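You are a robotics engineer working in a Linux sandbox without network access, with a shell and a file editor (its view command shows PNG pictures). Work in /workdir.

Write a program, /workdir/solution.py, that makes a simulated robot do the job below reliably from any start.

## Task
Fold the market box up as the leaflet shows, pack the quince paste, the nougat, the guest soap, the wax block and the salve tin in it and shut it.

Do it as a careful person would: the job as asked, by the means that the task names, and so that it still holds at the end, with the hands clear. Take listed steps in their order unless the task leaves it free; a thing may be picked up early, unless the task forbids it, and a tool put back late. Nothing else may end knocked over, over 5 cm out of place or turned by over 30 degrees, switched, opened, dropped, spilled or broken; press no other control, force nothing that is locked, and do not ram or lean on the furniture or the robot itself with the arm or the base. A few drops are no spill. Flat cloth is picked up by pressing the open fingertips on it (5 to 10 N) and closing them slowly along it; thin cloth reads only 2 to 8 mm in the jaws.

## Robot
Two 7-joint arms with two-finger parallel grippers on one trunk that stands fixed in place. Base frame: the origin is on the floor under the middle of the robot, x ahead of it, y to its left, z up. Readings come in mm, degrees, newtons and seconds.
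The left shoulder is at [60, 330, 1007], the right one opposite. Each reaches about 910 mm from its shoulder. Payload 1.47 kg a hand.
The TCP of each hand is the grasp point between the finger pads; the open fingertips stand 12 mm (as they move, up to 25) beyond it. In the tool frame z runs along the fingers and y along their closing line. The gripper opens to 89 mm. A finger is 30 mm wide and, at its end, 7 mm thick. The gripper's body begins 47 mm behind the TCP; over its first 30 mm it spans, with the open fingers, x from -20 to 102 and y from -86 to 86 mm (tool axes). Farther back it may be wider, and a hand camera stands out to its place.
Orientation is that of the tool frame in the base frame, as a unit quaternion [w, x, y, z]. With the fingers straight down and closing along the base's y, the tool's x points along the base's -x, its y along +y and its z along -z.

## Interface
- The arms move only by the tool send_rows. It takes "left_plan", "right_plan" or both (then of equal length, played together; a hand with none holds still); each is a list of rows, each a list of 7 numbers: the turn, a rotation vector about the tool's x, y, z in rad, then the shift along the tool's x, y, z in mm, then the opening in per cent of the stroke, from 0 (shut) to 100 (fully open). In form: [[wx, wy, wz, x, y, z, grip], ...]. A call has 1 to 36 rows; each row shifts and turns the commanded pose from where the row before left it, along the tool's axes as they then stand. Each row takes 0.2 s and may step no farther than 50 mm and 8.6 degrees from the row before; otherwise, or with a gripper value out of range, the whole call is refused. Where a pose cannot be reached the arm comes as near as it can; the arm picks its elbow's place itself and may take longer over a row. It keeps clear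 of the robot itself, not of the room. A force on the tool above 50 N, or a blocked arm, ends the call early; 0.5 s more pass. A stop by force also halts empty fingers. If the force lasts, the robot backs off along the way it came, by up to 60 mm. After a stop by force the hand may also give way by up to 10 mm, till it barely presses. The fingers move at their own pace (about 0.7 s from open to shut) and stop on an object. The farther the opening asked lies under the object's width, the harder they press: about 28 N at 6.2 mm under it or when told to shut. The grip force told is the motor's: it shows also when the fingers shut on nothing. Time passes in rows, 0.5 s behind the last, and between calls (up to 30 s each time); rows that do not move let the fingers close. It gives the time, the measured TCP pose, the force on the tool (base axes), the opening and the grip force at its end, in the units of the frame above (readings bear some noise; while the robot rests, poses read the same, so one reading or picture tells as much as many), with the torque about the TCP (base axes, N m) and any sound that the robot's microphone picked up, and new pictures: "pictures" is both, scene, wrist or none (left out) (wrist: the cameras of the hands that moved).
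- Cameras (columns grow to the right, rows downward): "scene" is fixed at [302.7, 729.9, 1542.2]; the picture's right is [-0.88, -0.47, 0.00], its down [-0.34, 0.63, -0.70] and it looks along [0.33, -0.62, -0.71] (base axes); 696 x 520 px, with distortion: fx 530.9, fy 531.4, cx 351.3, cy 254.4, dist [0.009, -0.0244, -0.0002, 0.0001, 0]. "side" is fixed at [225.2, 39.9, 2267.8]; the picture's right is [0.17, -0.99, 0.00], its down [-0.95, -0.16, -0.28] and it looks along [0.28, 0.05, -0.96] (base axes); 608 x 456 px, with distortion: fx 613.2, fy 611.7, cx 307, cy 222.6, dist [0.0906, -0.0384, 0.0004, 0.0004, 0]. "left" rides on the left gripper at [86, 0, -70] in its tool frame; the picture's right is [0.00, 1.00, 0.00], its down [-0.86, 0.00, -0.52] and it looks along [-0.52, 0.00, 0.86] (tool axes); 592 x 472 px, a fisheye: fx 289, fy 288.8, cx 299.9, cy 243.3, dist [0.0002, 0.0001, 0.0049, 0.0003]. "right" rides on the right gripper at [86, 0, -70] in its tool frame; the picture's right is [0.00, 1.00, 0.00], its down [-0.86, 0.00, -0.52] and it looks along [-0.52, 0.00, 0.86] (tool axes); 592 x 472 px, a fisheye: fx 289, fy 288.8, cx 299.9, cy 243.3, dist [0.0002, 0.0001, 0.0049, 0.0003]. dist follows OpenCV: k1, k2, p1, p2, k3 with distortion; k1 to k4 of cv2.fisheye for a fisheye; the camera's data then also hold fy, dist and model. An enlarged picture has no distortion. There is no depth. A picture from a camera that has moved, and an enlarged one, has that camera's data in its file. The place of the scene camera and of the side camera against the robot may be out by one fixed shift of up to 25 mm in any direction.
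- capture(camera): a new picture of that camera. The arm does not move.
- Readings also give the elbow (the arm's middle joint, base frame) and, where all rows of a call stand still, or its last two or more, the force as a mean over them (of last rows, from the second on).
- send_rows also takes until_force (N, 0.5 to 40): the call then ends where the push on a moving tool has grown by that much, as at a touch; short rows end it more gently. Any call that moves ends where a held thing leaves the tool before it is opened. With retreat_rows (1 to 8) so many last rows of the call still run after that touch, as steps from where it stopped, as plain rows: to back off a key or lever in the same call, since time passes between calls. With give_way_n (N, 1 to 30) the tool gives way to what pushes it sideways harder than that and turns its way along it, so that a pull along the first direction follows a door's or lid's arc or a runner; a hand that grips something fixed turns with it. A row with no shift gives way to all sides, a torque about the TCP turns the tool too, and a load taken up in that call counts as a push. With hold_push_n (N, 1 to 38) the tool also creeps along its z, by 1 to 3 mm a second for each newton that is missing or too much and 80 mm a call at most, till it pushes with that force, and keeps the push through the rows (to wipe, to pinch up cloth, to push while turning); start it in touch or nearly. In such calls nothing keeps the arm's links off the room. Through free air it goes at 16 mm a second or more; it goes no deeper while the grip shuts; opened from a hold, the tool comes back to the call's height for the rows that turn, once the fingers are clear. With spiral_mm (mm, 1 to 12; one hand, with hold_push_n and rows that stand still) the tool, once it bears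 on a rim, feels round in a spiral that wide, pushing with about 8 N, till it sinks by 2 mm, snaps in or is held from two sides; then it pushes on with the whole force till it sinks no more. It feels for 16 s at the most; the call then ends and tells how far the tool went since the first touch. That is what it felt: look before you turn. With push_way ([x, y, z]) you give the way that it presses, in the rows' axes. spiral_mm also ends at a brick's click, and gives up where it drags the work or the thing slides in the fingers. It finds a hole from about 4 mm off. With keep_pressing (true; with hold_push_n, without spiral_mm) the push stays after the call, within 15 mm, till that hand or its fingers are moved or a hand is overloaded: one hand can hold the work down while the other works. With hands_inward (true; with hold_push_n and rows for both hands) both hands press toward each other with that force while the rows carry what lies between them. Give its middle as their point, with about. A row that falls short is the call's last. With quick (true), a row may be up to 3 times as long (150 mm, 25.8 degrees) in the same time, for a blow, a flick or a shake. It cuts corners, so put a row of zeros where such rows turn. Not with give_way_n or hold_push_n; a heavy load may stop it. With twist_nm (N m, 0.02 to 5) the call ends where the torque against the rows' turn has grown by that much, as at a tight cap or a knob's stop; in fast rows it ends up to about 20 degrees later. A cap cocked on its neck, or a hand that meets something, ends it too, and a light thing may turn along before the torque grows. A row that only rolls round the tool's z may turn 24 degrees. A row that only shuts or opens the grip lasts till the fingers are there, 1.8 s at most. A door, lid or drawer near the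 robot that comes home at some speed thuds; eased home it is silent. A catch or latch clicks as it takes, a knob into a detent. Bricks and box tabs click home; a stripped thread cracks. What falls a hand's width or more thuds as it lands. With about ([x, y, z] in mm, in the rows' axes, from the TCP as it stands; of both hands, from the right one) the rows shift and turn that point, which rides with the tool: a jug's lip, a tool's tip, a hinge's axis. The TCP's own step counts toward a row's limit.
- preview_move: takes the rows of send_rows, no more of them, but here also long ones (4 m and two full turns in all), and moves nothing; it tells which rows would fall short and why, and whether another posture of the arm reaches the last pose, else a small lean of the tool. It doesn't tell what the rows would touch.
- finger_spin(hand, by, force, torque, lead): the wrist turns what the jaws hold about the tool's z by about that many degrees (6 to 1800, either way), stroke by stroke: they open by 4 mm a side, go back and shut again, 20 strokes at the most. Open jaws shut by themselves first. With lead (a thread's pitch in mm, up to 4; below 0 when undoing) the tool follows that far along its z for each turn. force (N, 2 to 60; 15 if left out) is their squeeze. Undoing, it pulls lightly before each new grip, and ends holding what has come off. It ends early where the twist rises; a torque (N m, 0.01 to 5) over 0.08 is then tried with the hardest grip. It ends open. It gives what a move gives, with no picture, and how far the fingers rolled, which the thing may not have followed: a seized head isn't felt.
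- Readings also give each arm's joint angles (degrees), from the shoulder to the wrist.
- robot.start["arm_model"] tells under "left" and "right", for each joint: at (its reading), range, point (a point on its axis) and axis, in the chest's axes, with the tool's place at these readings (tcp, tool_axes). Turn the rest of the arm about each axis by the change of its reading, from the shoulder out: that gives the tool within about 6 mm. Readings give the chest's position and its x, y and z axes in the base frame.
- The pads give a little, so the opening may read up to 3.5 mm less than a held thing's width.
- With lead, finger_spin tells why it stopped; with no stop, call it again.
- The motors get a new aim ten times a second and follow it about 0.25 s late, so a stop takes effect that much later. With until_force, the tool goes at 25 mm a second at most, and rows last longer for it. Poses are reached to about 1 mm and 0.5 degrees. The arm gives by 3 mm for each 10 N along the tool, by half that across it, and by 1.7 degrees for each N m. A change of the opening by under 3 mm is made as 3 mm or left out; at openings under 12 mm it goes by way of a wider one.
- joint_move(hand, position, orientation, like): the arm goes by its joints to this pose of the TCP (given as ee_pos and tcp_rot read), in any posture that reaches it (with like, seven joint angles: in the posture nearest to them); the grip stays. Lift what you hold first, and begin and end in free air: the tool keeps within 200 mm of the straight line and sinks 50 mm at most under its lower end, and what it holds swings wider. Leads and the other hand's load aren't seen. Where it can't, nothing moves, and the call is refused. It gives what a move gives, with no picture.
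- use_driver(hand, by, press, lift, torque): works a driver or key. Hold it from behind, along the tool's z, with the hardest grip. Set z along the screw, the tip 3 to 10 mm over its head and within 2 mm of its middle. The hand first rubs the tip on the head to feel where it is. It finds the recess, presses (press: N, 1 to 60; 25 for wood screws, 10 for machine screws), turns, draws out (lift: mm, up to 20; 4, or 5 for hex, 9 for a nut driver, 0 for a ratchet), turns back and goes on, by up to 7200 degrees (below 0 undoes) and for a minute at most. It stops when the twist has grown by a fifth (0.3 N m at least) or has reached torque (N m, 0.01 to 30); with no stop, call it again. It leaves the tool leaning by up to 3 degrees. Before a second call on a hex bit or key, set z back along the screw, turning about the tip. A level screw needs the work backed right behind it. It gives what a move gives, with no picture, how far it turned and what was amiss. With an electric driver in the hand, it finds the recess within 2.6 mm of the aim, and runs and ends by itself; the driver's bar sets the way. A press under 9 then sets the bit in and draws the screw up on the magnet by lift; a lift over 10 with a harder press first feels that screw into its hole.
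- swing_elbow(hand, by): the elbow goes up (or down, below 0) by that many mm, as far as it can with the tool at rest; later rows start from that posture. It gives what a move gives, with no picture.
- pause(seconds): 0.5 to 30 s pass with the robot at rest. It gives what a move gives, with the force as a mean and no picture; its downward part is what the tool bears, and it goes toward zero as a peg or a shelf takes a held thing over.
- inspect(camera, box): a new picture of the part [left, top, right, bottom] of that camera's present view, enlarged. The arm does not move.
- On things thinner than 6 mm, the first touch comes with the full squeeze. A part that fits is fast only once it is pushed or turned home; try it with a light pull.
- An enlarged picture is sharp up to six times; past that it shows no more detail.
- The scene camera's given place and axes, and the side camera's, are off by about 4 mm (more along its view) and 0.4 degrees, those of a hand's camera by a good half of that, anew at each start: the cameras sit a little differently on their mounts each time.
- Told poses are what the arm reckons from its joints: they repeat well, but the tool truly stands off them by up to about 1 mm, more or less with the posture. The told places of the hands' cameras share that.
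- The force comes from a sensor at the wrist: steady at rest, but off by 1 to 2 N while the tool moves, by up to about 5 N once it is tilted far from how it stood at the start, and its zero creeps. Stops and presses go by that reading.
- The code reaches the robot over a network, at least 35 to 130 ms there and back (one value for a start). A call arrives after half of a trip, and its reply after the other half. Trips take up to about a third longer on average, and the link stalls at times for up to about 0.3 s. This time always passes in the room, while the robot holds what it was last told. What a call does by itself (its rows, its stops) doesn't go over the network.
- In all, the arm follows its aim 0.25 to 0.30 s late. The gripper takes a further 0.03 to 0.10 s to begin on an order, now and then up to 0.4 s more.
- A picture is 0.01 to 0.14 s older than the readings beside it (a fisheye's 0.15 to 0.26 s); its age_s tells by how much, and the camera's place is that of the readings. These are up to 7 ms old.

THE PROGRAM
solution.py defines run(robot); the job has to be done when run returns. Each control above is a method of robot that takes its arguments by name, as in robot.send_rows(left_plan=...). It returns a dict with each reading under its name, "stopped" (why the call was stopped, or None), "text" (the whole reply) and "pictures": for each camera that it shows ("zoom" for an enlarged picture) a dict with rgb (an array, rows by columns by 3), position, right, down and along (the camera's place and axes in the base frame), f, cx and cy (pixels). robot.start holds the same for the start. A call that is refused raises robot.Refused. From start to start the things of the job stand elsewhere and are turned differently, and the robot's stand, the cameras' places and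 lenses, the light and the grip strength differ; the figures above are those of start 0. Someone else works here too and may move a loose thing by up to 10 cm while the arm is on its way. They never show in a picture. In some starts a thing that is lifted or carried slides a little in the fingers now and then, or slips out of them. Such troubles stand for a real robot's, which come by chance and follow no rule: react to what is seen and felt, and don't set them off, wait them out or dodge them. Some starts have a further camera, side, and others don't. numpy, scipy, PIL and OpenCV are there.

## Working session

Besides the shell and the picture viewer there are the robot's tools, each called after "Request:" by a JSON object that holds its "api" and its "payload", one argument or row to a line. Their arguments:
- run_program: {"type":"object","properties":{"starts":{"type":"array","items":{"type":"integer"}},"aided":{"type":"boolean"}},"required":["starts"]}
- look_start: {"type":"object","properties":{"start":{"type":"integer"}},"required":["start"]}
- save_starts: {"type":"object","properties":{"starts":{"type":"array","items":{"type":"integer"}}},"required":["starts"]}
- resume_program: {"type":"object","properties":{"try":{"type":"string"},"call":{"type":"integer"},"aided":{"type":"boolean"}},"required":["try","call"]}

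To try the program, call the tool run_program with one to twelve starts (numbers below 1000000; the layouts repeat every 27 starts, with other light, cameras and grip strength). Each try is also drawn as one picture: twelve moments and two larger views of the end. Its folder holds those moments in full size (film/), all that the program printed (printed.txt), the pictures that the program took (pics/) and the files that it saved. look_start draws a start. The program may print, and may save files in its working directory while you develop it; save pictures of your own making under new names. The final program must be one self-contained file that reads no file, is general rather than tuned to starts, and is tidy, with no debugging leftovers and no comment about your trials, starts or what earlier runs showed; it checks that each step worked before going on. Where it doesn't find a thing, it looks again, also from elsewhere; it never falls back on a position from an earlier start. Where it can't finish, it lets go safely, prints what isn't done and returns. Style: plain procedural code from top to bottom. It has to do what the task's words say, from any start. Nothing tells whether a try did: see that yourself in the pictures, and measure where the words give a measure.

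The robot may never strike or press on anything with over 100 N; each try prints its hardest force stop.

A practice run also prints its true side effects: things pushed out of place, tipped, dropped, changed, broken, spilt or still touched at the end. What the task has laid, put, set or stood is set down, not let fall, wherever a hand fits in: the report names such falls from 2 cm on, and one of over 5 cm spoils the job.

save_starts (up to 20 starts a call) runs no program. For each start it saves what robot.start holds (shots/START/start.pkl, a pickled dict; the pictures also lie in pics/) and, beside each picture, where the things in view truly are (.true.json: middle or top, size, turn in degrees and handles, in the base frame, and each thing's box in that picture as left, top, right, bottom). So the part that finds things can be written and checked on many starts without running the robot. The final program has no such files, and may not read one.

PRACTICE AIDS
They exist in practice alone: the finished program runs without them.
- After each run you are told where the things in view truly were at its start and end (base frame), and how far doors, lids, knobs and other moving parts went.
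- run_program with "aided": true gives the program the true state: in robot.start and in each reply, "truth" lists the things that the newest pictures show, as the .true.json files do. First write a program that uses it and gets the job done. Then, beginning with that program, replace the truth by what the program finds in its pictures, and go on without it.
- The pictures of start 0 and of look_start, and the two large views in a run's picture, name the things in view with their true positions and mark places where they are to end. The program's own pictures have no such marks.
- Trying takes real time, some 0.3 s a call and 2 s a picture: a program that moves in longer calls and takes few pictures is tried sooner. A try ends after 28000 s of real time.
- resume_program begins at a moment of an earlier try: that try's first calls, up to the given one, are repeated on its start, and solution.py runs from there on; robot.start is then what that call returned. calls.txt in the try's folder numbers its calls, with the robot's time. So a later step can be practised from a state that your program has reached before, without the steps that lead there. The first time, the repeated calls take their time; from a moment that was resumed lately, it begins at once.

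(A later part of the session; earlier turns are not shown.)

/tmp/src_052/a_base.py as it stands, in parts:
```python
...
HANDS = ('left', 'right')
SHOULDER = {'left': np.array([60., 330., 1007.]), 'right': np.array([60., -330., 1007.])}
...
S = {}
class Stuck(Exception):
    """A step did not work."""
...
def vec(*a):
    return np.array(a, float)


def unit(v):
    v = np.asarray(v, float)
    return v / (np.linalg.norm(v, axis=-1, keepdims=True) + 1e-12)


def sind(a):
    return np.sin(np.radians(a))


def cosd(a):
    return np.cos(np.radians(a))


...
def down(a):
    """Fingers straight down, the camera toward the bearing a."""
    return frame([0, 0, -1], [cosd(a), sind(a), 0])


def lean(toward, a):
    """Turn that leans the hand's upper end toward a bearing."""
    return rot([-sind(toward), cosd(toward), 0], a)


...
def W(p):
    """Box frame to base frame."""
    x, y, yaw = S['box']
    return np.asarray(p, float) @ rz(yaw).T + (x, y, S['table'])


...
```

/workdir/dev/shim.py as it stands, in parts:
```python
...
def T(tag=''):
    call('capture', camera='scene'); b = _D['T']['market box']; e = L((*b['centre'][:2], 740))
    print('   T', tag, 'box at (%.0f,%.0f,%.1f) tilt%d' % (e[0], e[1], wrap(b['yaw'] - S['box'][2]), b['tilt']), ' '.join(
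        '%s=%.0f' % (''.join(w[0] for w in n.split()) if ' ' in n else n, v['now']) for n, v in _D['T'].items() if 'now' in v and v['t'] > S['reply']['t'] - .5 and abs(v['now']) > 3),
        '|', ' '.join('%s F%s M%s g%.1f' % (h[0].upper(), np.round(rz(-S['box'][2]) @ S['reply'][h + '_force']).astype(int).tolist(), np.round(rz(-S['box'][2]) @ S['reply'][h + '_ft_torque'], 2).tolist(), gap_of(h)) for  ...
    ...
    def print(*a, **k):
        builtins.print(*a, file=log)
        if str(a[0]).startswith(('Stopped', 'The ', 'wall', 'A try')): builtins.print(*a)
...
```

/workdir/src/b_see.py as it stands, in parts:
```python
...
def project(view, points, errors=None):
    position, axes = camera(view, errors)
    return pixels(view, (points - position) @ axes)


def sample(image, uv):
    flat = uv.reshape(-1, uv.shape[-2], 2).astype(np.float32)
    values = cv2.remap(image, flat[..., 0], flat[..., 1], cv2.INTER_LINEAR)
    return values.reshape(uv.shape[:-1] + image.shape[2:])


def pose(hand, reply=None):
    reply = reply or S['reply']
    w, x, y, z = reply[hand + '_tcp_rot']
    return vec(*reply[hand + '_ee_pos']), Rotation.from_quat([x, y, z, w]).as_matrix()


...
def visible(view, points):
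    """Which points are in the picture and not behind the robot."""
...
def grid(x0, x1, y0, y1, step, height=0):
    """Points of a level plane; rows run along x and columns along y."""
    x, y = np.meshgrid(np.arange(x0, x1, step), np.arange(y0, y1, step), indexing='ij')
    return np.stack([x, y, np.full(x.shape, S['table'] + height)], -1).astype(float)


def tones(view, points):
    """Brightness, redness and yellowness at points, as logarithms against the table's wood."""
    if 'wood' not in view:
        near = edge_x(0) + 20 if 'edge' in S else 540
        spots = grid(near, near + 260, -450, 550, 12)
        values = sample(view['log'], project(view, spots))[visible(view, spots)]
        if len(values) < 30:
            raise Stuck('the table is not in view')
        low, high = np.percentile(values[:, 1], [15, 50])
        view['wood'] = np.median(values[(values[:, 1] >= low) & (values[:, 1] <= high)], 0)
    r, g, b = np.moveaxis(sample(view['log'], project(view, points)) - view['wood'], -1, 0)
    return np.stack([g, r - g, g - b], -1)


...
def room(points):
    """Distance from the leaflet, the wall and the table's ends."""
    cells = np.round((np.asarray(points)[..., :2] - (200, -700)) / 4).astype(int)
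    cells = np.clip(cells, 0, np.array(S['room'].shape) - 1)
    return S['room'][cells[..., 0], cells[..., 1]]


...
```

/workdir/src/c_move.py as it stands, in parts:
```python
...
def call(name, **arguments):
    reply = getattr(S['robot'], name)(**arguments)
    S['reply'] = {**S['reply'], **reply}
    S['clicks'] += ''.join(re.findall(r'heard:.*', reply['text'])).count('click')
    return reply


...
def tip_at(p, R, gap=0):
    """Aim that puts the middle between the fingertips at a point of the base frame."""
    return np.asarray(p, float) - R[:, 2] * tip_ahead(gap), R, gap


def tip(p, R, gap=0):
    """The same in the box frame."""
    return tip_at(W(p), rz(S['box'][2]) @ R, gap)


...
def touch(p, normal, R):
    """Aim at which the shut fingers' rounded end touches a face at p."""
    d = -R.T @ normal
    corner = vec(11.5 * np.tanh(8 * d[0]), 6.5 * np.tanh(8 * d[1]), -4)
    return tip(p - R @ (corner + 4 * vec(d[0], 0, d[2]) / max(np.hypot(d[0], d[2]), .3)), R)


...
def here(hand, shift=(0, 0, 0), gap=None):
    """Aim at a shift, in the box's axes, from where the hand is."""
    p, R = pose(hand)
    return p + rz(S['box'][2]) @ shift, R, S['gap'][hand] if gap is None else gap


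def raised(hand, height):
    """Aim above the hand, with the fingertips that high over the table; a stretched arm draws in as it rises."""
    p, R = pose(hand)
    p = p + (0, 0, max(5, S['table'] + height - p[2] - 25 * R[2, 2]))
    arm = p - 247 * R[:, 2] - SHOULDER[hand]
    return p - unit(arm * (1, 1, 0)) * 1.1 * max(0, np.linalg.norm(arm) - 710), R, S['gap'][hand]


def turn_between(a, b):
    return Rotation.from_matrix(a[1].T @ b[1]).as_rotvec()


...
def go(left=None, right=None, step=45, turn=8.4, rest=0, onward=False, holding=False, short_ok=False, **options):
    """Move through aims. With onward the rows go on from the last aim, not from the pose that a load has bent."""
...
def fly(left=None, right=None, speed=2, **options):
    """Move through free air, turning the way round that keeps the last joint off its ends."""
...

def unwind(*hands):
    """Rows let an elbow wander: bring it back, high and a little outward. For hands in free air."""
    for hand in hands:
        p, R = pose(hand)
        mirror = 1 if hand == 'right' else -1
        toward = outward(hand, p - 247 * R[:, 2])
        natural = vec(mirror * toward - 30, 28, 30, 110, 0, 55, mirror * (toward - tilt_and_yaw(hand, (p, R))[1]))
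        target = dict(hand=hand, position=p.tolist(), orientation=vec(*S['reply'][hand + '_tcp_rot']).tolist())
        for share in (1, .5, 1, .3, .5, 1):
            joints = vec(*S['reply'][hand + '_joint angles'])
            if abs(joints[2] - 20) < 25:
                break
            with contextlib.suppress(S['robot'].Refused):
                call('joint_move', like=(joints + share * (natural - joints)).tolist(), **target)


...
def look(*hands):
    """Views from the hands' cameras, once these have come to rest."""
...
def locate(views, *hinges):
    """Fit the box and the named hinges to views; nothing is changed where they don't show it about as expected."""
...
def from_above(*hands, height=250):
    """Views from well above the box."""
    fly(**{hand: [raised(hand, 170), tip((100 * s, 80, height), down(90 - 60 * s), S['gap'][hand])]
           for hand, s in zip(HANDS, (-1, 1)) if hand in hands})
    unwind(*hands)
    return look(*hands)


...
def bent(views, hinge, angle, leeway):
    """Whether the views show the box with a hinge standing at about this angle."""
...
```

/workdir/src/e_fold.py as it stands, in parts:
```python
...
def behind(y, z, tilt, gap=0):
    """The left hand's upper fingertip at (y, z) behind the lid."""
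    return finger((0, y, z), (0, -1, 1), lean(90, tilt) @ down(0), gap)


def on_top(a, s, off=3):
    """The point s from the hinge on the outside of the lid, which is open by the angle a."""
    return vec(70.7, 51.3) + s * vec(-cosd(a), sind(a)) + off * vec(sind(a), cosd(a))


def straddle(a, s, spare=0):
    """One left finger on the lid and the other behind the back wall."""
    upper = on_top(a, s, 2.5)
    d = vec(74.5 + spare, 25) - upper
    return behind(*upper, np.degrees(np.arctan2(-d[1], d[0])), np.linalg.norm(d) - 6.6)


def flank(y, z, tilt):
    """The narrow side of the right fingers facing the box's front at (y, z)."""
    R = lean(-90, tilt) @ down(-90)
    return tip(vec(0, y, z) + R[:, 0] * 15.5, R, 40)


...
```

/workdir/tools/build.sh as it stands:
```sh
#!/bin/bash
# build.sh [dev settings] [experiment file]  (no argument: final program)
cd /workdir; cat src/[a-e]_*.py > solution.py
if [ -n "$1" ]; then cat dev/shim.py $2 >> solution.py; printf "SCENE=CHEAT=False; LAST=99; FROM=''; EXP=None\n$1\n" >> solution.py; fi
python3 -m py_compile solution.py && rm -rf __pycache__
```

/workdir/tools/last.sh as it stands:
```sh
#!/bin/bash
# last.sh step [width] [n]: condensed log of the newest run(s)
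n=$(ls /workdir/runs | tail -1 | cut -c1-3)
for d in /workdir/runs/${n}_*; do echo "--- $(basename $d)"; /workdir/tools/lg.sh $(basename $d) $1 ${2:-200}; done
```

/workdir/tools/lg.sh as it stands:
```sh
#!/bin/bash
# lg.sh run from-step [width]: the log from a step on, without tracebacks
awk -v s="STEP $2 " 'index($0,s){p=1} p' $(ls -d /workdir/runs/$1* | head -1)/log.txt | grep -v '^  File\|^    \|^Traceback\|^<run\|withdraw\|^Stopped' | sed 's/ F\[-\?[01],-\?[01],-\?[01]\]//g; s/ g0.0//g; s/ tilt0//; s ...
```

View /workdir/view/a.png

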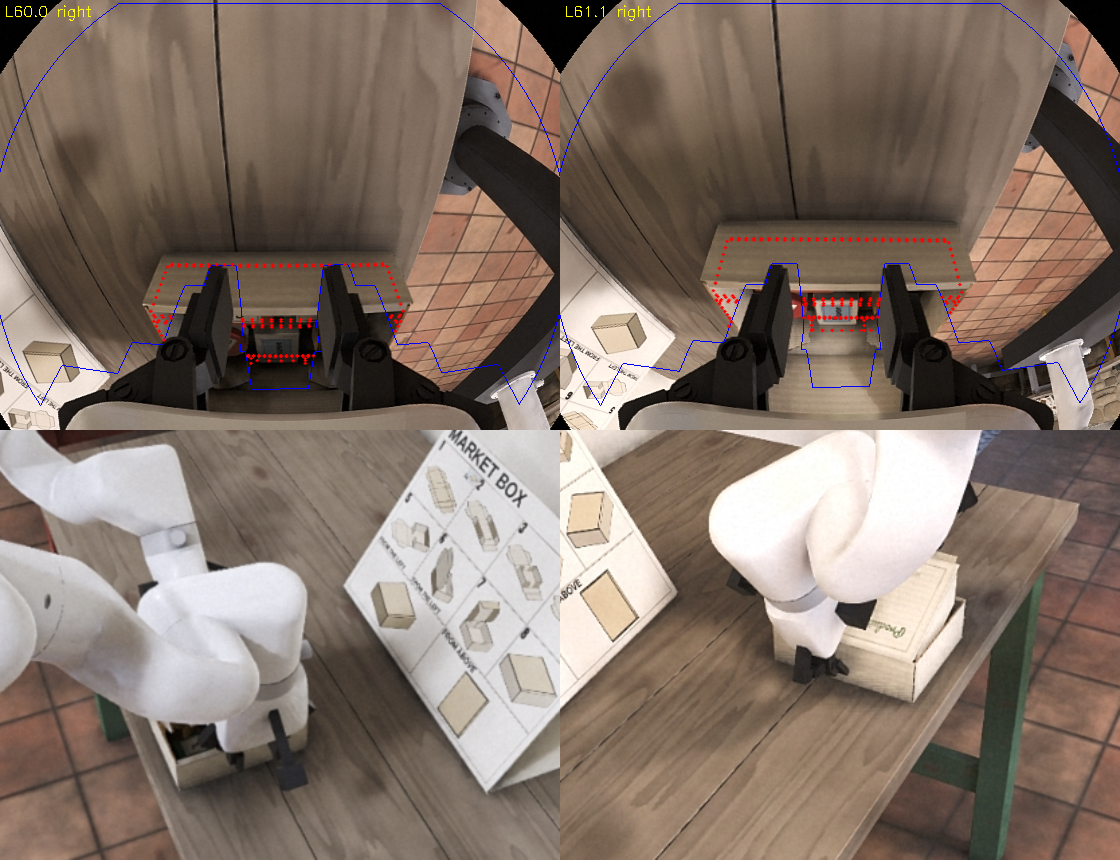

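```bash
cd /workdir && python3 - <<'E'
p='src/b_see.py'; s=open(p).read()
s=s.replace('''        spots = grid(near, near + 260, -450, 550, 12)
        values = sample(view['log'], project(view, spots))[visible(view, spots)]
''','''        spots = grid(near, 1000, -450, 550, 12)
        bare = room(spots) > 5 if 'room' in S else spots[..., 0] < near + 260
        values = sample(view['log'], project(view, spots))[visible(view, spots) & bare]
''')
open(p,'w').write(s)
p='src/c_move.py'; s=open(p).read()
old=s[s.index('def raised('):s.index('def turn_between')]
s=s.replace(old,'''def within_reach(hand, p, R, gap):
    """An aim, drawn in toward the shoulder if the arm would be stretched."""
    arm = p - 247 * R[:, 2] - SHOULDER[hand]
    level = np.linalg.norm(arm[:2])
    return p - unit(arm * (1, 1, 0)) * max(0, level - np.sqrt(710 ** 2 - arm[2] ** 2)), R, gap


def raised(hand, height):
    """Aim above the hand, with the fingertips that high over the table."""
    p, R = pose(hand)
    return within_reach(hand, p + (0, 0, max(5, S['table'] + height - p[2] - 25 * R[2, 2])), R, S['gap'][hand])


''')
old=s[s.index('    fly(**{hand: [raised(hand, 170), tip((100 * s'):s.index('    unwind(*hands)\n    return look(*hands)')]
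s=s.replace(old,'''    middle = W((0, 80 * abs(sind(S['box'][2])), height))
    fly(**{h: [raised(h, 170), within_reach(h, *tip_at(middle + (0, 100 * s, 0), down(60 * s), S['gap'][h]))]
           for h, s in zip(HANDS, (1, -1)) if h in hands})
''')
open(p,'w').write(s)
E
cat > dev/x1.py <<'E'
def tr(tag, **kw):
    opts = {k: v for k, v in kw.items() if k not in HANDS}
    aims = {h: kw[h] if isinstance(kw[h], list) else [kw[h]] for h in HANDS if h in kw}
    for i in range(max(map(len, aims.values()))):
        go(**{h: a[min(i, len(a) - 1)] for h, a in aims.items()}, onward=i > 0, **opts); T('%s%d' % (tag, i))
def exp():
    S['clicks'] = 0
    locate(look('right'))
    fly(right=[raised('right', 90), flank(-95, 90, 35)], left=[raised('left', 170), behind(290, 150, 60)])
    go(right=[flank(-85, 40, 35), flank(-72, 40, 35)], left=[behind(270, 75, 60), behind(210, 62, 60)]); T('in')
    go(left=[behind(73.7 + 160 * cosd(a), 160 * sind(a), np.interp(a, [30, 88], [60, 52])) for a in range(30, 89, 8)]
       + [behind(76, 120, 52), behind(72, 80, 52), behind(*on_top(75, 28), 50), behind(*on_top(65, 28), 48),
          behind(*on_top(55, 30), 46, 10)]); T('55')
    tr('str', left=[behind(*on_top(47, 37), 46, 30), straddle(40, 45, 8), straddle(34, 50, 6), straddle(28, 55, 5), straddle(22, 60, 5)])
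    go(right=flank(-95, 38, 35)); T('off')
    for _ in range(3): call('pause', seconds=1.5); T('wait')
    raise Stuck('end')
E
grep -n 'send_rows\|capture' runs/054_start44/calls.txt | sed -n '1p' ; sed -n '359,365p' runs/054_start44/calls.txt; sed -n '370,376p' runs/054_start35/calls.txt; tools/build.sh "SCENE=True; FROM='054_start44'; EXP=(10, exp)" dev/x1.py
```

```text
1:1 3.9 s send_rows
359 596.7 s send_rows
360 597.9 s send_rows
361 599.1 s send_rows
362 599.6 s capture
363 599.7 s capture
364 602.3 s send_rows
365 603.7 s send_rows
370 572.2 s send_rows
371 573.2 s send_rows
372 574.4 s send_rows
373 574.8 s capture
374 574.8 s capture
375 578.1 s send_rows
376 579.5 s send_rows
```

Request:
{"api": "resume_program", "payload": {
  "try": "054_start44",
  "call": 362,
  "aided": true
}}

```text
start 44: the program ran to its end; ended at 634 s after 30 calls; force stops 0; side effects: none; picture: runs/055_start44/film.png
truly, at the start (base frame, mm): market box middle [629.0, 45.0, 741.0], turned -3.0 degrees; quince paste middle [658.0, -265.0, 750.0], turned -93.0 degrees; market box inside top [629.0, 47.0, 742.0], turned -3.0 degrees; nougat middle [710.0, -386.0, 750.0], turned -15.0 degrees; guest soap middle [869.0, -343.0, 750.0], turned 30.0 degrees; wax block middle [700.0, 416.0, 750.0], turned 117.0 degrees; salve tin middle [849.0, 282.0, 750.0], turned 55.0 degrees; market box left back ear middle [523.0, 147.0, 741.0], turned to 0.0 degrees (shut 90.0, open 0.0); market box left lid wing middle [539.0, 242.0, 741.0], turned to 0.0 degrees (shut 90.0, open 0.0); market box left side middle [518.0, 52.0, 741.0], turned to -0.0 degrees (shut 90.0, open 0.0); market box lid middle [640.0, 232.0, 741.0], turned to 0.0 degrees (shut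 90.0, open 0.0); market box back wall middle [635.0, 141.0, 741.0], turned to -0.0 degrees (shut 90.0, open 0.0); market box lid flap middle [645.0, 320.0, 741.0], turned to 0.0 degrees (shut 90.0, open 0.0); market box left front ear middle [512.0, -45.0, 741.0], turned to -0.0 degrees (shut 90.0, open 0.0)
truly, at the end (base frame, mm): market box middle [622.0, -41.0, 741.0], turned 1.0 degrees; quince paste middle [661.0, -66.0, 752.0], turned 0.0 degrees; market box inside top [622.0, -40.0, 742.0], turned 1.0 degrees; nougat middle [583.0, -67.0, 752.0], turned -178.0 degrees; guest soap middle [624.0, -8.0, 752.0], turned -88.0 degrees; wax block middle [568.0, -14.0, 752.0], turned 119.0 degrees; salve tin middle [675.0, -14.0, 752.0], turned 61.0 degrees; market box lid flap middle [621.0, 99.0, 922.0], turned to 44.7 degrees (shut 90.0, open 0.0); market box left lid wing middle [540.0, 68.0, 850.0], turned to 93.3 degrees (shut 90.0, open 0.0); market box lid middle [621.0, 86.0, 840.0], turned to 25.0 degrees (shut 90.0, open 0.0); market box left front ear middle [566.0, -110.0, 766.0], turned to 89.6 degrees (shut 90.0, open 0.0); market box wall top middle [623.0, -109.0, 792.0], turned to 84.1 degrees (shut 90.0, open 0.0); market box front wall middle [623.0, -112.0, 767.0], turned to 89.5 degrees (shut 90.0, open 0.0); market box inner wall middle [623.0, -106.0, 767.0], turned to 95.0 degrees (shut 90.0, open 0.0); market box left side middle [536.0, -42.0, 767.0], turned to 90.0 degrees (shut 90.0, open 0.0); market box right lid wing middle [703.0, 70.0, 850.0], turned to 93.0 degrees (shut 90.0, open 0.0)
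truly, parts that move: market box left back ear turns from 90 (shut) to 0 (open) degrees: 0 at the start, -4 to 170.1 on the way, 87.5 at the end; market box left lid wing turns from 90 (shut) to 0 (open) degrees: 0 at the start, -0.1 to 172 on the way, 93.3 at the end; market box left side turns from 90 (shut) to 0 (open) degrees: -0 at the start, -0.7 to 138.1 on the way, 90 at the end; market box lid turns from 90 (shut) to 0 (open) degrees: 0 at the start, -0.7 to 50.5 on the way, 25 at the end; market box back wall turns from 90 (shut) to 0 (open) degrees: -0 at the start, -1.8 to 90.5 on the way, 90.5 at the end; market box lid flap turns from 90 (shut) to 0 (open) degrees: 0 at the start, 0 to 92.2 on the way, 44.7 at the end; market box left front ear turns from 90 (shut) to 0 (open) degrees: -0 at the start, -6.1 to 171.1 on the way, 89.6 at the end; market box inner wall turns from 90 (shut) to 0 (open) degrees: -0 at the start, -0.2 to 107.5 on the way, 95 at the end
Stopped: end. Not done: experiment.
wall 96 sim 634
```

```bash
cd /workdir; tools/last.sh 10 230 | sed 's/ \(lbe\|rbe\|lfe\|rfe\|ls\|rs\|inner\|rim\|front\|lw\|rw\)=[0-9]*//g; s/ M\[[^]]*\]//g'
```

```text
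--- 055_start44
==== STEP 10 exp after call 362  wall 0
   fit @exp L0 0.72 [623.1, -20.2, -0.0] z740.4 moved [-0.9, -0.2, -0.0] err(0.1,-0.2,-0.0)/90
#365 603s exp L[0,292,146] R[1,-107,81] g39.9 
#366 605s exp L[-1,211,60] R[0,-86,32] g39.9 
   T in box at (-0,0,0.0) flap=44 | L R g39.9
#368 609s exp L[1,64,72] F[-1,4,2] g9.6 
   T 55 box at (1,-5,0.0) lid=13 back=90 | L F[-1,4,2] g9.6 R F[0,-3,0] g39.9
#370 610s tr L[0,60,67] F[-1,4,2] g30.9 
   T str0 box at (-0,-5,0.0) lid=22 back=90 | L F[-1,4,2] g30.9 R F[0,-4,0] g39.9
#372 612s tr L[0,59,53] F[-1,3,2] g67.5 
   T str1 box at (-0,-5,0.0) lid=29 back=90 | L F[-1,3,2] g67.5 R F[-1,-4,1] g40.5
#374 612s tr L[0,54,53] F[0,3,2] g68.1 
   T str2 box at (-0,-5,0.0) lid=35 back=90 | L F[0,3,2] g68.1 R F[-1,-4,1] g40.5
#376 614s tr L[-1,51,53] F[0,3,1] g74.4 
   T str3 box at (-0,-5,0.0) lid=37 back=90 | L F[0,3,1] g74.4 R F[-1,-4,1] g40.5
#378 615s tr L[-1,46,50] F[-1,3,1] g74.4 
   T str4 box at (-0,-5,0.0) lid=46 back=90 | L F[-1,3,1] g74.4 R F[-1,-3,0] g40.5
#380 616s exp R[-1,-105,29] g39.9 
   T off box at (-0,-10,0.0) lid=45 back=90 | L F[-1,2,2] g74.4 R g39.9
   T wait box at (-0,-13,0.0) lid=48 back=90 | L F[-1,2,2] g74.1 R g39.9
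   T wait box at (-0,-22,0.0) lid=50 back=90 | L F[-1,2,0] g76.8 R g39.9
   T wait box at (-0,-22,0.0) lid=50 back=90 | L F[0,2,0] g76.8 R g39.9
wall 96 sim 634
```

```bash
cd /workdir && ls runs/055_start44/pics | grep png | tr '\n' ' '; cat tools/crop.py | head -20; ls runs/055_start44/film | tr '\n' ' '
```

```text
408_right.png 409_right.png 410_scene.png 413_scene.png 415_scene.png 417_scene.png 419_scene.png 421_scene.png 423_scene.png 425_scene.png 427_scene.png 429_scene.png 431_scene.png 433_scene.png 434_scene.png import sys,cv2,numpy as np
# crop.py x0 y0 x1 y1 cols width files...
x0,y0,x1,y1,cols,w=map(int,sys.argv[1:7]); ims=[]
for f in sys.argv[7:]:
    im=cv2.imread(f)[y0:y1,x0:x1]; im=cv2.resize(im,None,fx=w/im.shape[1],fy=w/im.shape[1],interpolation=cv2.INTER_CUBIC)
    cv2.putText(im,f.split('/')[-1][:-4],(4,16),0,0.5,(0,255,255),1); ims.append(im)
while len(ims)%cols: ims.append(ims[0]*0)
cv2.imwrite('/workdir/view/a.png',np.vstack([np.hstack(ims[i:i+cols]) for i in range(0,len(ims),cols)]))
00_0s.png 01_44s.png 02_82s.png 03_145s.png 04_206s.png 05_284s.png 06_396s.png 07_547s.png 08_610s.png 09_615s.png 10_620s.png 11_634s.png 
```

View /workdir/runs/055_start44/film.png

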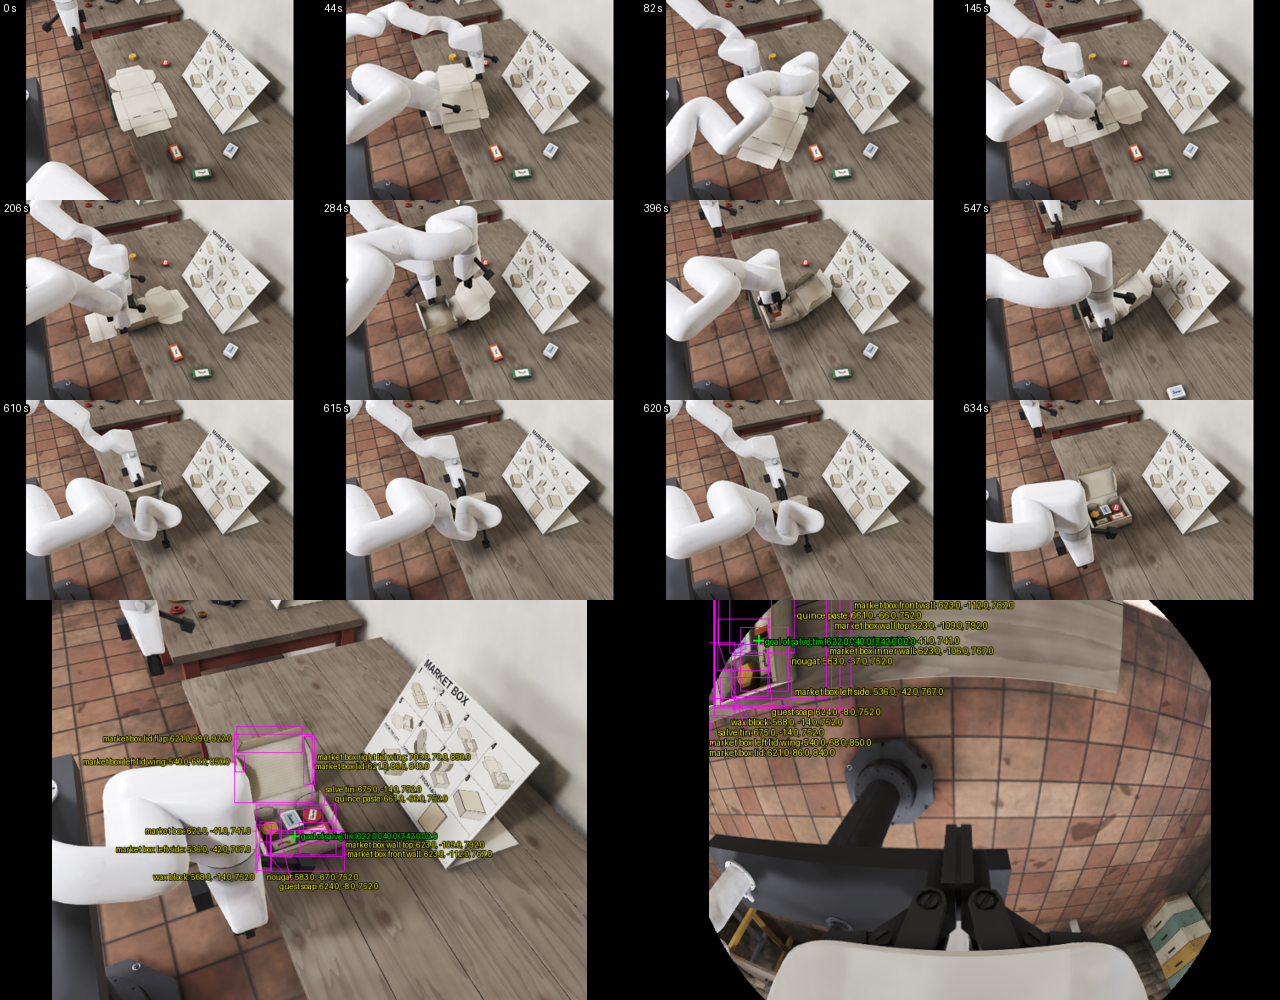

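```bash
cd /workdir && sed -i "s/T('%s%d' % (tag, i))/T('%s%d' % (tag, i)); call('capture', camera='left')/; s/^    go(right=flank(-95, 38, 35)); T('off')/    raise Stuck('end')/" dev/x1.py && tools/build.sh "SCENE=True; FROM='054_start44'; EXP=(10, exp)" dev/x1.py
```

```text
(no output)
```

Request:
{"api": "resume_program", "payload": {
  "try": "054_start44",
  "call": 362,
  "aided": true
}}

```text
start 44: the program ran to its end; ended at 627 s after 27 calls; force stops 0; side effects: none; picture: runs/056_start44/film.png
truly, at the start (base frame, mm): market box middle [629.0, 45.0, 741.0], turned -3.0 degrees; quince paste middle [658.0, -265.0, 750.0], turned -93.0 degrees; market box inside top [629.0, 47.0, 742.0], turned -3.0 degrees; nougat middle [710.0, -386.0, 750.0], turned -15.0 degrees; guest soap middle [869.0, -343.0, 750.0], turned 30.0 degrees; wax block middle [700.0, 416.0, 750.0], turned 117.0 degrees; salve tin middle [849.0, 282.0, 750.0], turned 55.0 degrees; market box left back ear middle [523.0, 147.0, 741.0], turned to 0.0 degrees (shut 90.0, open 0.0); market box left lid wing middle [539.0, 242.0, 741.0], turned to 0.0 degrees (shut 90.0, open 0.0); market box left side middle [518.0, 52.0, 741.0], turned to -0.0 degrees (shut 90.0, open 0.0); market box lid middle [640.0, 232.0, 741.0], turned to 0.0 degrees (shut 90.0, open 0.0); market box back wall middle [635.0, 141.0, 741.0], turned to -0.0 degrees (shut 90.0, open 0.0); market box lid flap middle [645.0, 320.0, 741.0], turned to 0.0 degrees (shut 90.0, open 0.0); market box left front ear middle [512.0, -45.0, 741.0], turned to -0.0 degrees (shut 90.0, open 0.0)
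truly, at the end (base frame, mm): market box middle [613.0, -19.0, 741.0], turned 6.0 degrees; quince paste middle [655.0, -44.0, 752.0], turned 5.0 degrees; market box inside top [613.0, -17.0, 742.0], turned 6.0 degrees; nougat middle [577.0, -51.0, 752.0], turned -173.0 degrees; guest soap middle [613.0, 12.0, 752.0], turned -84.0 degrees; wax block middle [557.0, 1.0, 752.0], turned 124.0 degrees; salve tin middle [664.0, 9.0, 752.0], turned 65.0 degrees; market box lid flap middle [598.0, 127.0, 920.0], turned to 44.9 degrees (shut 90.0, open 0.0); market box left lid wing middle [521.0, 87.0, 849.0], turned to 93.3 degrees (shut 90.0, open 0.0); market box lid middle [600.0, 111.0, 839.0], turned to 24.2 degrees (shut 90.0, open 0.0); market box right lid wing middle [682.0, 102.0, 849.0], turned to 93.0 degrees (shut 90.0, open 0.0); market box wall top middle [619.0, -86.0, 792.0], turned to 84.2 degrees (shut 90.0, open 0.0); market box front wall middle [620.0, -89.0, 767.0], turned to 89.5 degrees (shut 90.0, open 0.0); market box inner wall middle [619.0, -83.0, 767.0], turned to 94.9 degrees (shut 90.0, open 0.0); market box left back ear middle [548.0, 44.0, 766.0], turned to 87.5 degrees (shut 90.0, open 0.0); market box back wall middle [604.0, 70.0, 759.0], turned to 44.7 degrees (shut 90.0, open 0.0)
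truly, parts that move: market box left back ear turns from 90 (shut) to 0 (open) degrees: 0 at the start, 0 to 90.1 on the way, 87.5 at the end; market box left lid wing turns from 90 (shut) to 0 (open) degrees: 0 at the start, 0 to 93.4 on the way, 93.3 at the end; market box left side turns from 90 (shut) to 0 (open) degrees: -0 at the start, -0 to 90.1 on the way, 90 at the end; market box lid turns from 90 (shut) to 0 (open) degrees: 0 at the start, -0.7 to 54 on the way, 24.2 at the end; market box back wall turns from 90 (shut) to 0 (open) degrees: -0 at the start, -0 to 90.5 on the way, 44.7 at the end; market box lid flap turns from 90 (shut) to 0 (open) degrees: 0 at the start, 0 to 44.9 on the way, 44.9 at the end; market box left front ear turns from 90 (shut) to 0 (open) degrees: -0 at the start, -0 to 90 on the way, 90 at the end; market box wall top turns from 90 (shut) to 0 (open) degrees: 84.1 at the start, 84.1 to 84.2 on the way, 84.2 at the end
Stopped: end. Not done: experiment.
wall 89 sim 627
```

```bash
cd /workdir; cat > tools/tl.sh <<'E'
#!/bin/bash
/workdir/tools/last.sh ${1:-10} 260 | sed 's/ \(lbe\|rbe\|lfe\|rfe\|ls\|rs\|inner\|rim\|front\|lw\|rw\)=[0-9]*//g; s/ M\[[^]]*\]//g' | grep "${2:- T \|fit\|scan\|A try\|stops\|reach}"
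E
chmod +x tools/tl.sh; tools/tl.sh; python3 tools/crop.py 60 60 540 440 3 400 $(ls runs/056_start44/pics/*left.png | tail -5)
```

```text
   fit @exp L0 0.70 [623.2, -20.1, 0.1] z740.4 moved [-0.7, -0.1, 0.1] err(0.2,-0.1,0.1)/90
   T in box at (-0,0,-0.1) flap=44 | L R g39.9
   T 55 box at (1,-5,-0.1) lid=14 back=90 | L F[-1,4,2] g9.6 R F[0,-3,0] g40.5
   T str0 box at (-0,-5,-0.1) lid=20 back=90 | L F[0,3,2] g30.3 R F[-1,-3,1] g40.5
   T str1 box at (-0,-5,-0.1) lid=32 back=90 | L F[0,3,1] g67.2 R F[-1,-3,1] g40.5
   T str2 box at (-0,-5,0.9) lid=39 back=90 | L F[0,2,2] g67.5 R F[-1,-3,1] g40.5
   T str3 box at (-0,-5,0.9) lid=42 back=90 | L F[-1,3,2] g73.5 R F[-1,-3,1] g40.5
   T str4 box at (-0,-5,-0.1) lid=50 back=90 flap=44 | L F[-1,3,2] g73.5 R F[-1,-3,0] g40.5
```

View /workdir/view/a.png

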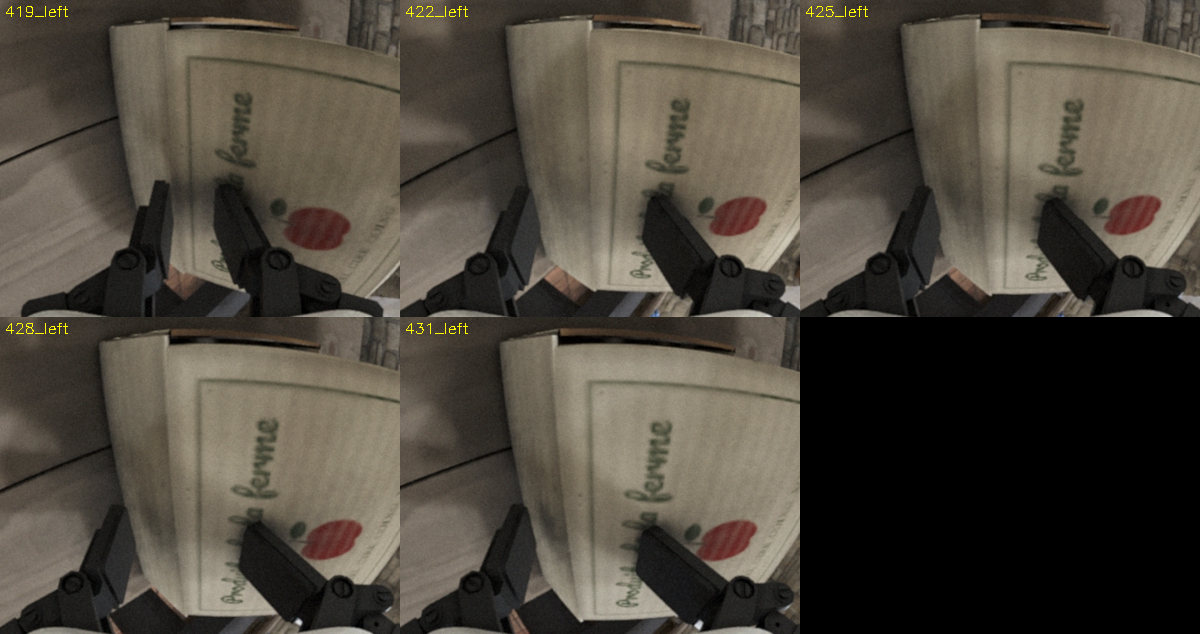

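```bash
cd /workdir && cat > dev/x1.py <<'E'
def tr(tag, **kw):
    opts = {k: v for k, v in kw.items() if k not in HANDS}
    aims = {h: kw[h] if isinstance(kw[h], list) else [kw[h]] for h in HANDS if h in kw}
    for i in range(max(map(len, aims.values()))):
        go(**{h: a[min(i, len(a) - 1)] for h, a in aims.items()}, onward=i > 0, **opts); T('%s%d' % (tag, i))
def on_top(a, back=90):
    normal, s = vec(0, sind(a), cosd(a)), 66 + a / 12
    p = vec(0, 70.7 + 50.4 * cosd(back) - s * cosd(a), .9 + 50.4 * sind(back) + s * sind(a))
    return touch(p + .9 * normal, normal, lean(90, np.interp(a, [20, 90], [44, 52])) @ down(0))
def exp():
    S['clicks'] = 0
    locate(look('right'))
    fly(right=[raised('right', 90), flank(-95, 90, 35)], left=[raised('left', 170), behind(290, 150, 60)])
    go(right=[flank(-85, 40, 35), flank(-68, 40, 35)], left=[behind(270, 75, 60), behind(210, 62, 60)]); T('in')
    go(left=[behind(73.7 + 160 * cosd(a), 160 * sind(a), np.interp(a, [30, 88], [60, 52])) for a in range(30, 89, 8)]
       + [on_top(90)]); T('90')
    go(left=[on_top(a) for a in (80, 70, 60)]); T('60')
    tr('top', left=[on_top(50), on_top(40, 89), on_top(30, 87), on_top(22, 86)])
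    call('capture', camera='left')
    go(right=[flank(-80, 38, 35), flank(-100, 38, 35), flank(-110, 75, 8)]); T('off')
    S['angles'].update(back=86, lid=72)
    locate(look('right'), 'lid', 'flap'); T('looked')
    tr('flap', right=[flank(-88, 75, 8), flank(-82, 68, 8), flank(-70, 61, 6), flank(-58, 58, 4)], step=10)
    tr('in', left=[on_top(a, 86) for a in (17, 12, 9)], right=[flank(-58, 57, 4), flank(-58, 56, 4), flank(-60, 56, 4)], step=5)
    go(right=[flank(-75, 58, 10), flank(-110, 80, 20)]); T('away')
    tr('home', left=[on_top(4, 87), on_top(1, 89), on_top(-1.5, 90)], step=5)
    go(left=[here('left', (0, 5, 25)), here('left', (0, 60, 80))]); T('free')
    S['angles'].update(back=89, flap=87)
    print(bent(look(*HANDS), 'lid', 92, 7))
    raise Stuck('end')
E
tools/build.sh "SCENE=True; FROM='054_start44'; EXP=(10, exp)" dev/x1.py
```

```text
(no output)
```

Request:
{"api": "resume_program", "payload": {
  "try": "054_start44",
  "call": 362,
  "aided": true
}}

```text
start 44: the program ran to its end; ended at 643 s after 55 calls; force stops 0; side effects: none; picture: runs/057_start44/film.png
truly, at the start (base frame, mm): market box middle [629.0, 45.0, 741.0], turned -3.0 degrees; quince paste middle [658.0, -265.0, 750.0], turned -93.0 degrees; market box inside top [629.0, 47.0, 742.0], turned -3.0 degrees; nougat middle [710.0, -386.0, 750.0], turned -15.0 degrees; guest soap middle [869.0, -343.0, 750.0], turned 30.0 degrees; wax block middle [700.0, 416.0, 750.0], turned 117.0 degrees; salve tin middle [849.0, 282.0, 750.0], turned 55.0 degrees; market box left back ear middle [523.0, 147.0, 741.0], turned to 0.0 degrees (shut 90.0, open 0.0); market box left lid wing middle [539.0, 242.0, 741.0], turned to 0.0 degrees (shut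 90.0, open 0.0); market box left side middle [518.0, 52.0, 741.0], turned to -0.0 degrees (shut 90.0, open 0.0); market box lid middle [640.0, 232.0, 741.0], turned to 0.0 degrees (shut 90.0, open 0.0); market box back wall middle [635.0, 141.0, 741.0], turned to -0.0 degrees (shut 90.0, open 0.0); market box lid flap middle [645.0, 320.0, 741.0], turned to 0.0 degrees (shut 90.0, open 0.0); market box left front ear middle [512.0, -45.0, 741.0], turned to -0.0 degrees (shut 90.0, open 0.0)
truly, at the end (base frame, mm): market box middle [624.0, -19.0, 741.0], turned 1.0 degrees; quince paste middle [662.0, -47.0, 752.0], turned 0.0 degrees; market box inside top [624.0, -17.0, 742.0], turned 1.0 degrees; nougat middle [585.0, -48.0, 752.0], turned -178.0 degrees; guest soap middle [625.0, 12.0, 752.0], turned -88.0 degrees; wax block middle [569.0, 5.0, 752.0], turned 119.0 degrees; salve tin middle [676.0, 6.0, 752.0], turned 61.0 degrees; market box wall top middle [624.0, -87.0, 792.0], turned to 84.1 degrees (shut 90.0, open 0.0); market box front wall middle [624.0, -89.0, 767.0], turned to 89.5 degrees (shut 90.0, open 0.0); market box inner wall middle [624.0, -83.0, 767.0], turned to 95.0 degrees (shut 90.0, open 0.0); market box lid flap middle [624.0, -79.0, 771.0], turned to 87.5 degrees (shut 90.0, open 0.0); market box left back ear middle [564.0, 49.0, 766.0], turned to 89.5 degrees (shut 90.0, open 0.0); market box left side middle [537.0, -19.0, 767.0], turned to 90.0 degrees (shut 90.0, open 0.0); market box left lid wing middle [542.0, -16.0, 773.0], turned to 93.1 degrees (shut 90.0, open 0.0); market box back wall middle [623.0, 53.0, 767.0], turned to 87.6 degrees (shut 90.0, open 0.0); market box right front ear middle [682.0, -86.0, 767.0],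 turned to 89.6 degrees (shut 90.0, open 0.0)
truly, parts that move: market box left back ear turns from 90 (shut) to 0 (open) degrees: 0 at the start, 0 to 89.5 on the way, 89.5 at the end; market box left lid wing turns from 90 (shut) to 0 (open) degrees: 0 at the start, 0 to 93.4 on the way, 93.1 at the end; market box left side turns from 90 (shut) to 0 (open) degrees: -0 at the start, -0 to 90.1 on the way, 90 at the end; market box lid turns from 90 (shut) to 0 (open) degrees: 0 at the start, -0.7 to 92.2 on the way, 92.2 at the end; market box back wall turns from 90 (shut) to 0 (open) degrees: -0 at the start, -0 to 90.5 on the way, 87.6 at the end; market box lid flap turns from 90 (shut) to 0 (open) degrees: 0 at the start, 0 to 103.9 on the way, 87.5 at the end; market box left front ear turns from 90 (shut) to 0 (open) degrees: -0 at the start, -0 to 89.6 on the way, 89.6 at the end; market box wall top turns from 90 (shut) to 0 (open) degrees: 84.1 at the start, 84.1 to 84.1 on the way, 84.1 at the end
Stopped: end. Not done: experiment.
wall 179 sim 642
```

```bash
cd /workdir; tools/tl.sh
```

```text
   fit @exp L0 0.70 [623.2, -20.1, 0.1] z740.4 moved [-0.7, -0.1, 0.1] err(0.2,-0.1,0.1)/90
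   T in box at (-0,1,-0.1) flap=44 | L R g39.9
   T 90 box at (-0,2,-0.1) lid=6 flap=44 | L R g39.9
   T 60 box at (-0,2,-0.1) lid=28 flap=44 | L F[-1,2,1] R g39.9
   T top0 box at (-0,1,-0.1) lid=40 flap=44 | L F[-1,2,0] R g39.9
   T top1 box at (-0,1,-0.1) lid=49 flap=44 | L F[0,2,1] R F[-1,-2,0] g39.9
   T top2 box at (-0,1,-0.1) lid=58 back=90 flap=44 | L R F[-1,-2,0] g39.9
   T top3 box at (-0,2,-0.1) lid=66 back=90 flap=44 | L R g39.9
   T off box at (-0,2,-0.1) lid=66 back=90 flap=44 | L R g39.9
   fit @exp L1 0.70 [623.9, -18.3, 0.7] z740.4 moved [0.6, 1.9, 0.6] err(0.9,-0.3,0.7) lid=66/71 back=90/86
   T looked box at (-1,0,-0.7) lid=66 back=90 flap=44 | L R g39.9
   T flap0 box at (-1,0,-0.7) lid=66 back=90 flap=43 | L F[-1,1,2] R g39.9
   T flap1 box at (-1,0,0.3) lid=65 back=90 flap=57 | L F[-2,3,3] R F[0,-2,0] g39.9
   T flap2 box at (-1,0,-0.7) lid=63 back=90 flap=80 | L F[-3,4,5] R F[1,-4,-1] g39.9
   T flap3 box at (-1,0,0.3) lid=63 back=90 flap=102 | L F[-2,3,4] R F[0,-2,-2] g39.9
   T in0 box at (0,-1,0.3) lid=72 back=90 flap=104 | L F[-1,2,3] R F[-1,-2,-1] g39.9
   T in1 box at (0,-1,0.3) lid=77 back=90 flap=103 | L F[-2,4,6] R F[0,-3,-2] g39.9
   T in2 box at (0,-1,0.3) lid=80 back=90 flap=97 | L F[-2,4,7] R F[0,-3,-3] g39.9
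   T away box at (0,-1,0.3) lid=86 back=87 flap=92 | L R g39.9
   T home0 box at (0,-1,0.3) lid=87 back=87 flap=91 | L F[-1,0,2] R g39.9
   T home1 box at (0,-1,0.3) lid=91 back=88 flap=89 | L R g39.9
   T home2 box at (0,-1,0.3) lid=92 back=88 flap=88 | L R g39.9
   T free box at (0,-1,0.3) lid=92 back=88 flap=88 | L R g39.9
   fit @bent L2 0.74 [623.5, -20.6, 0.7] z740.4 moved [-0.4, -2.3, -0.0] err(-0.6,-1.6,-0.3) 
   scan L2 lid 90 true 92.2
```

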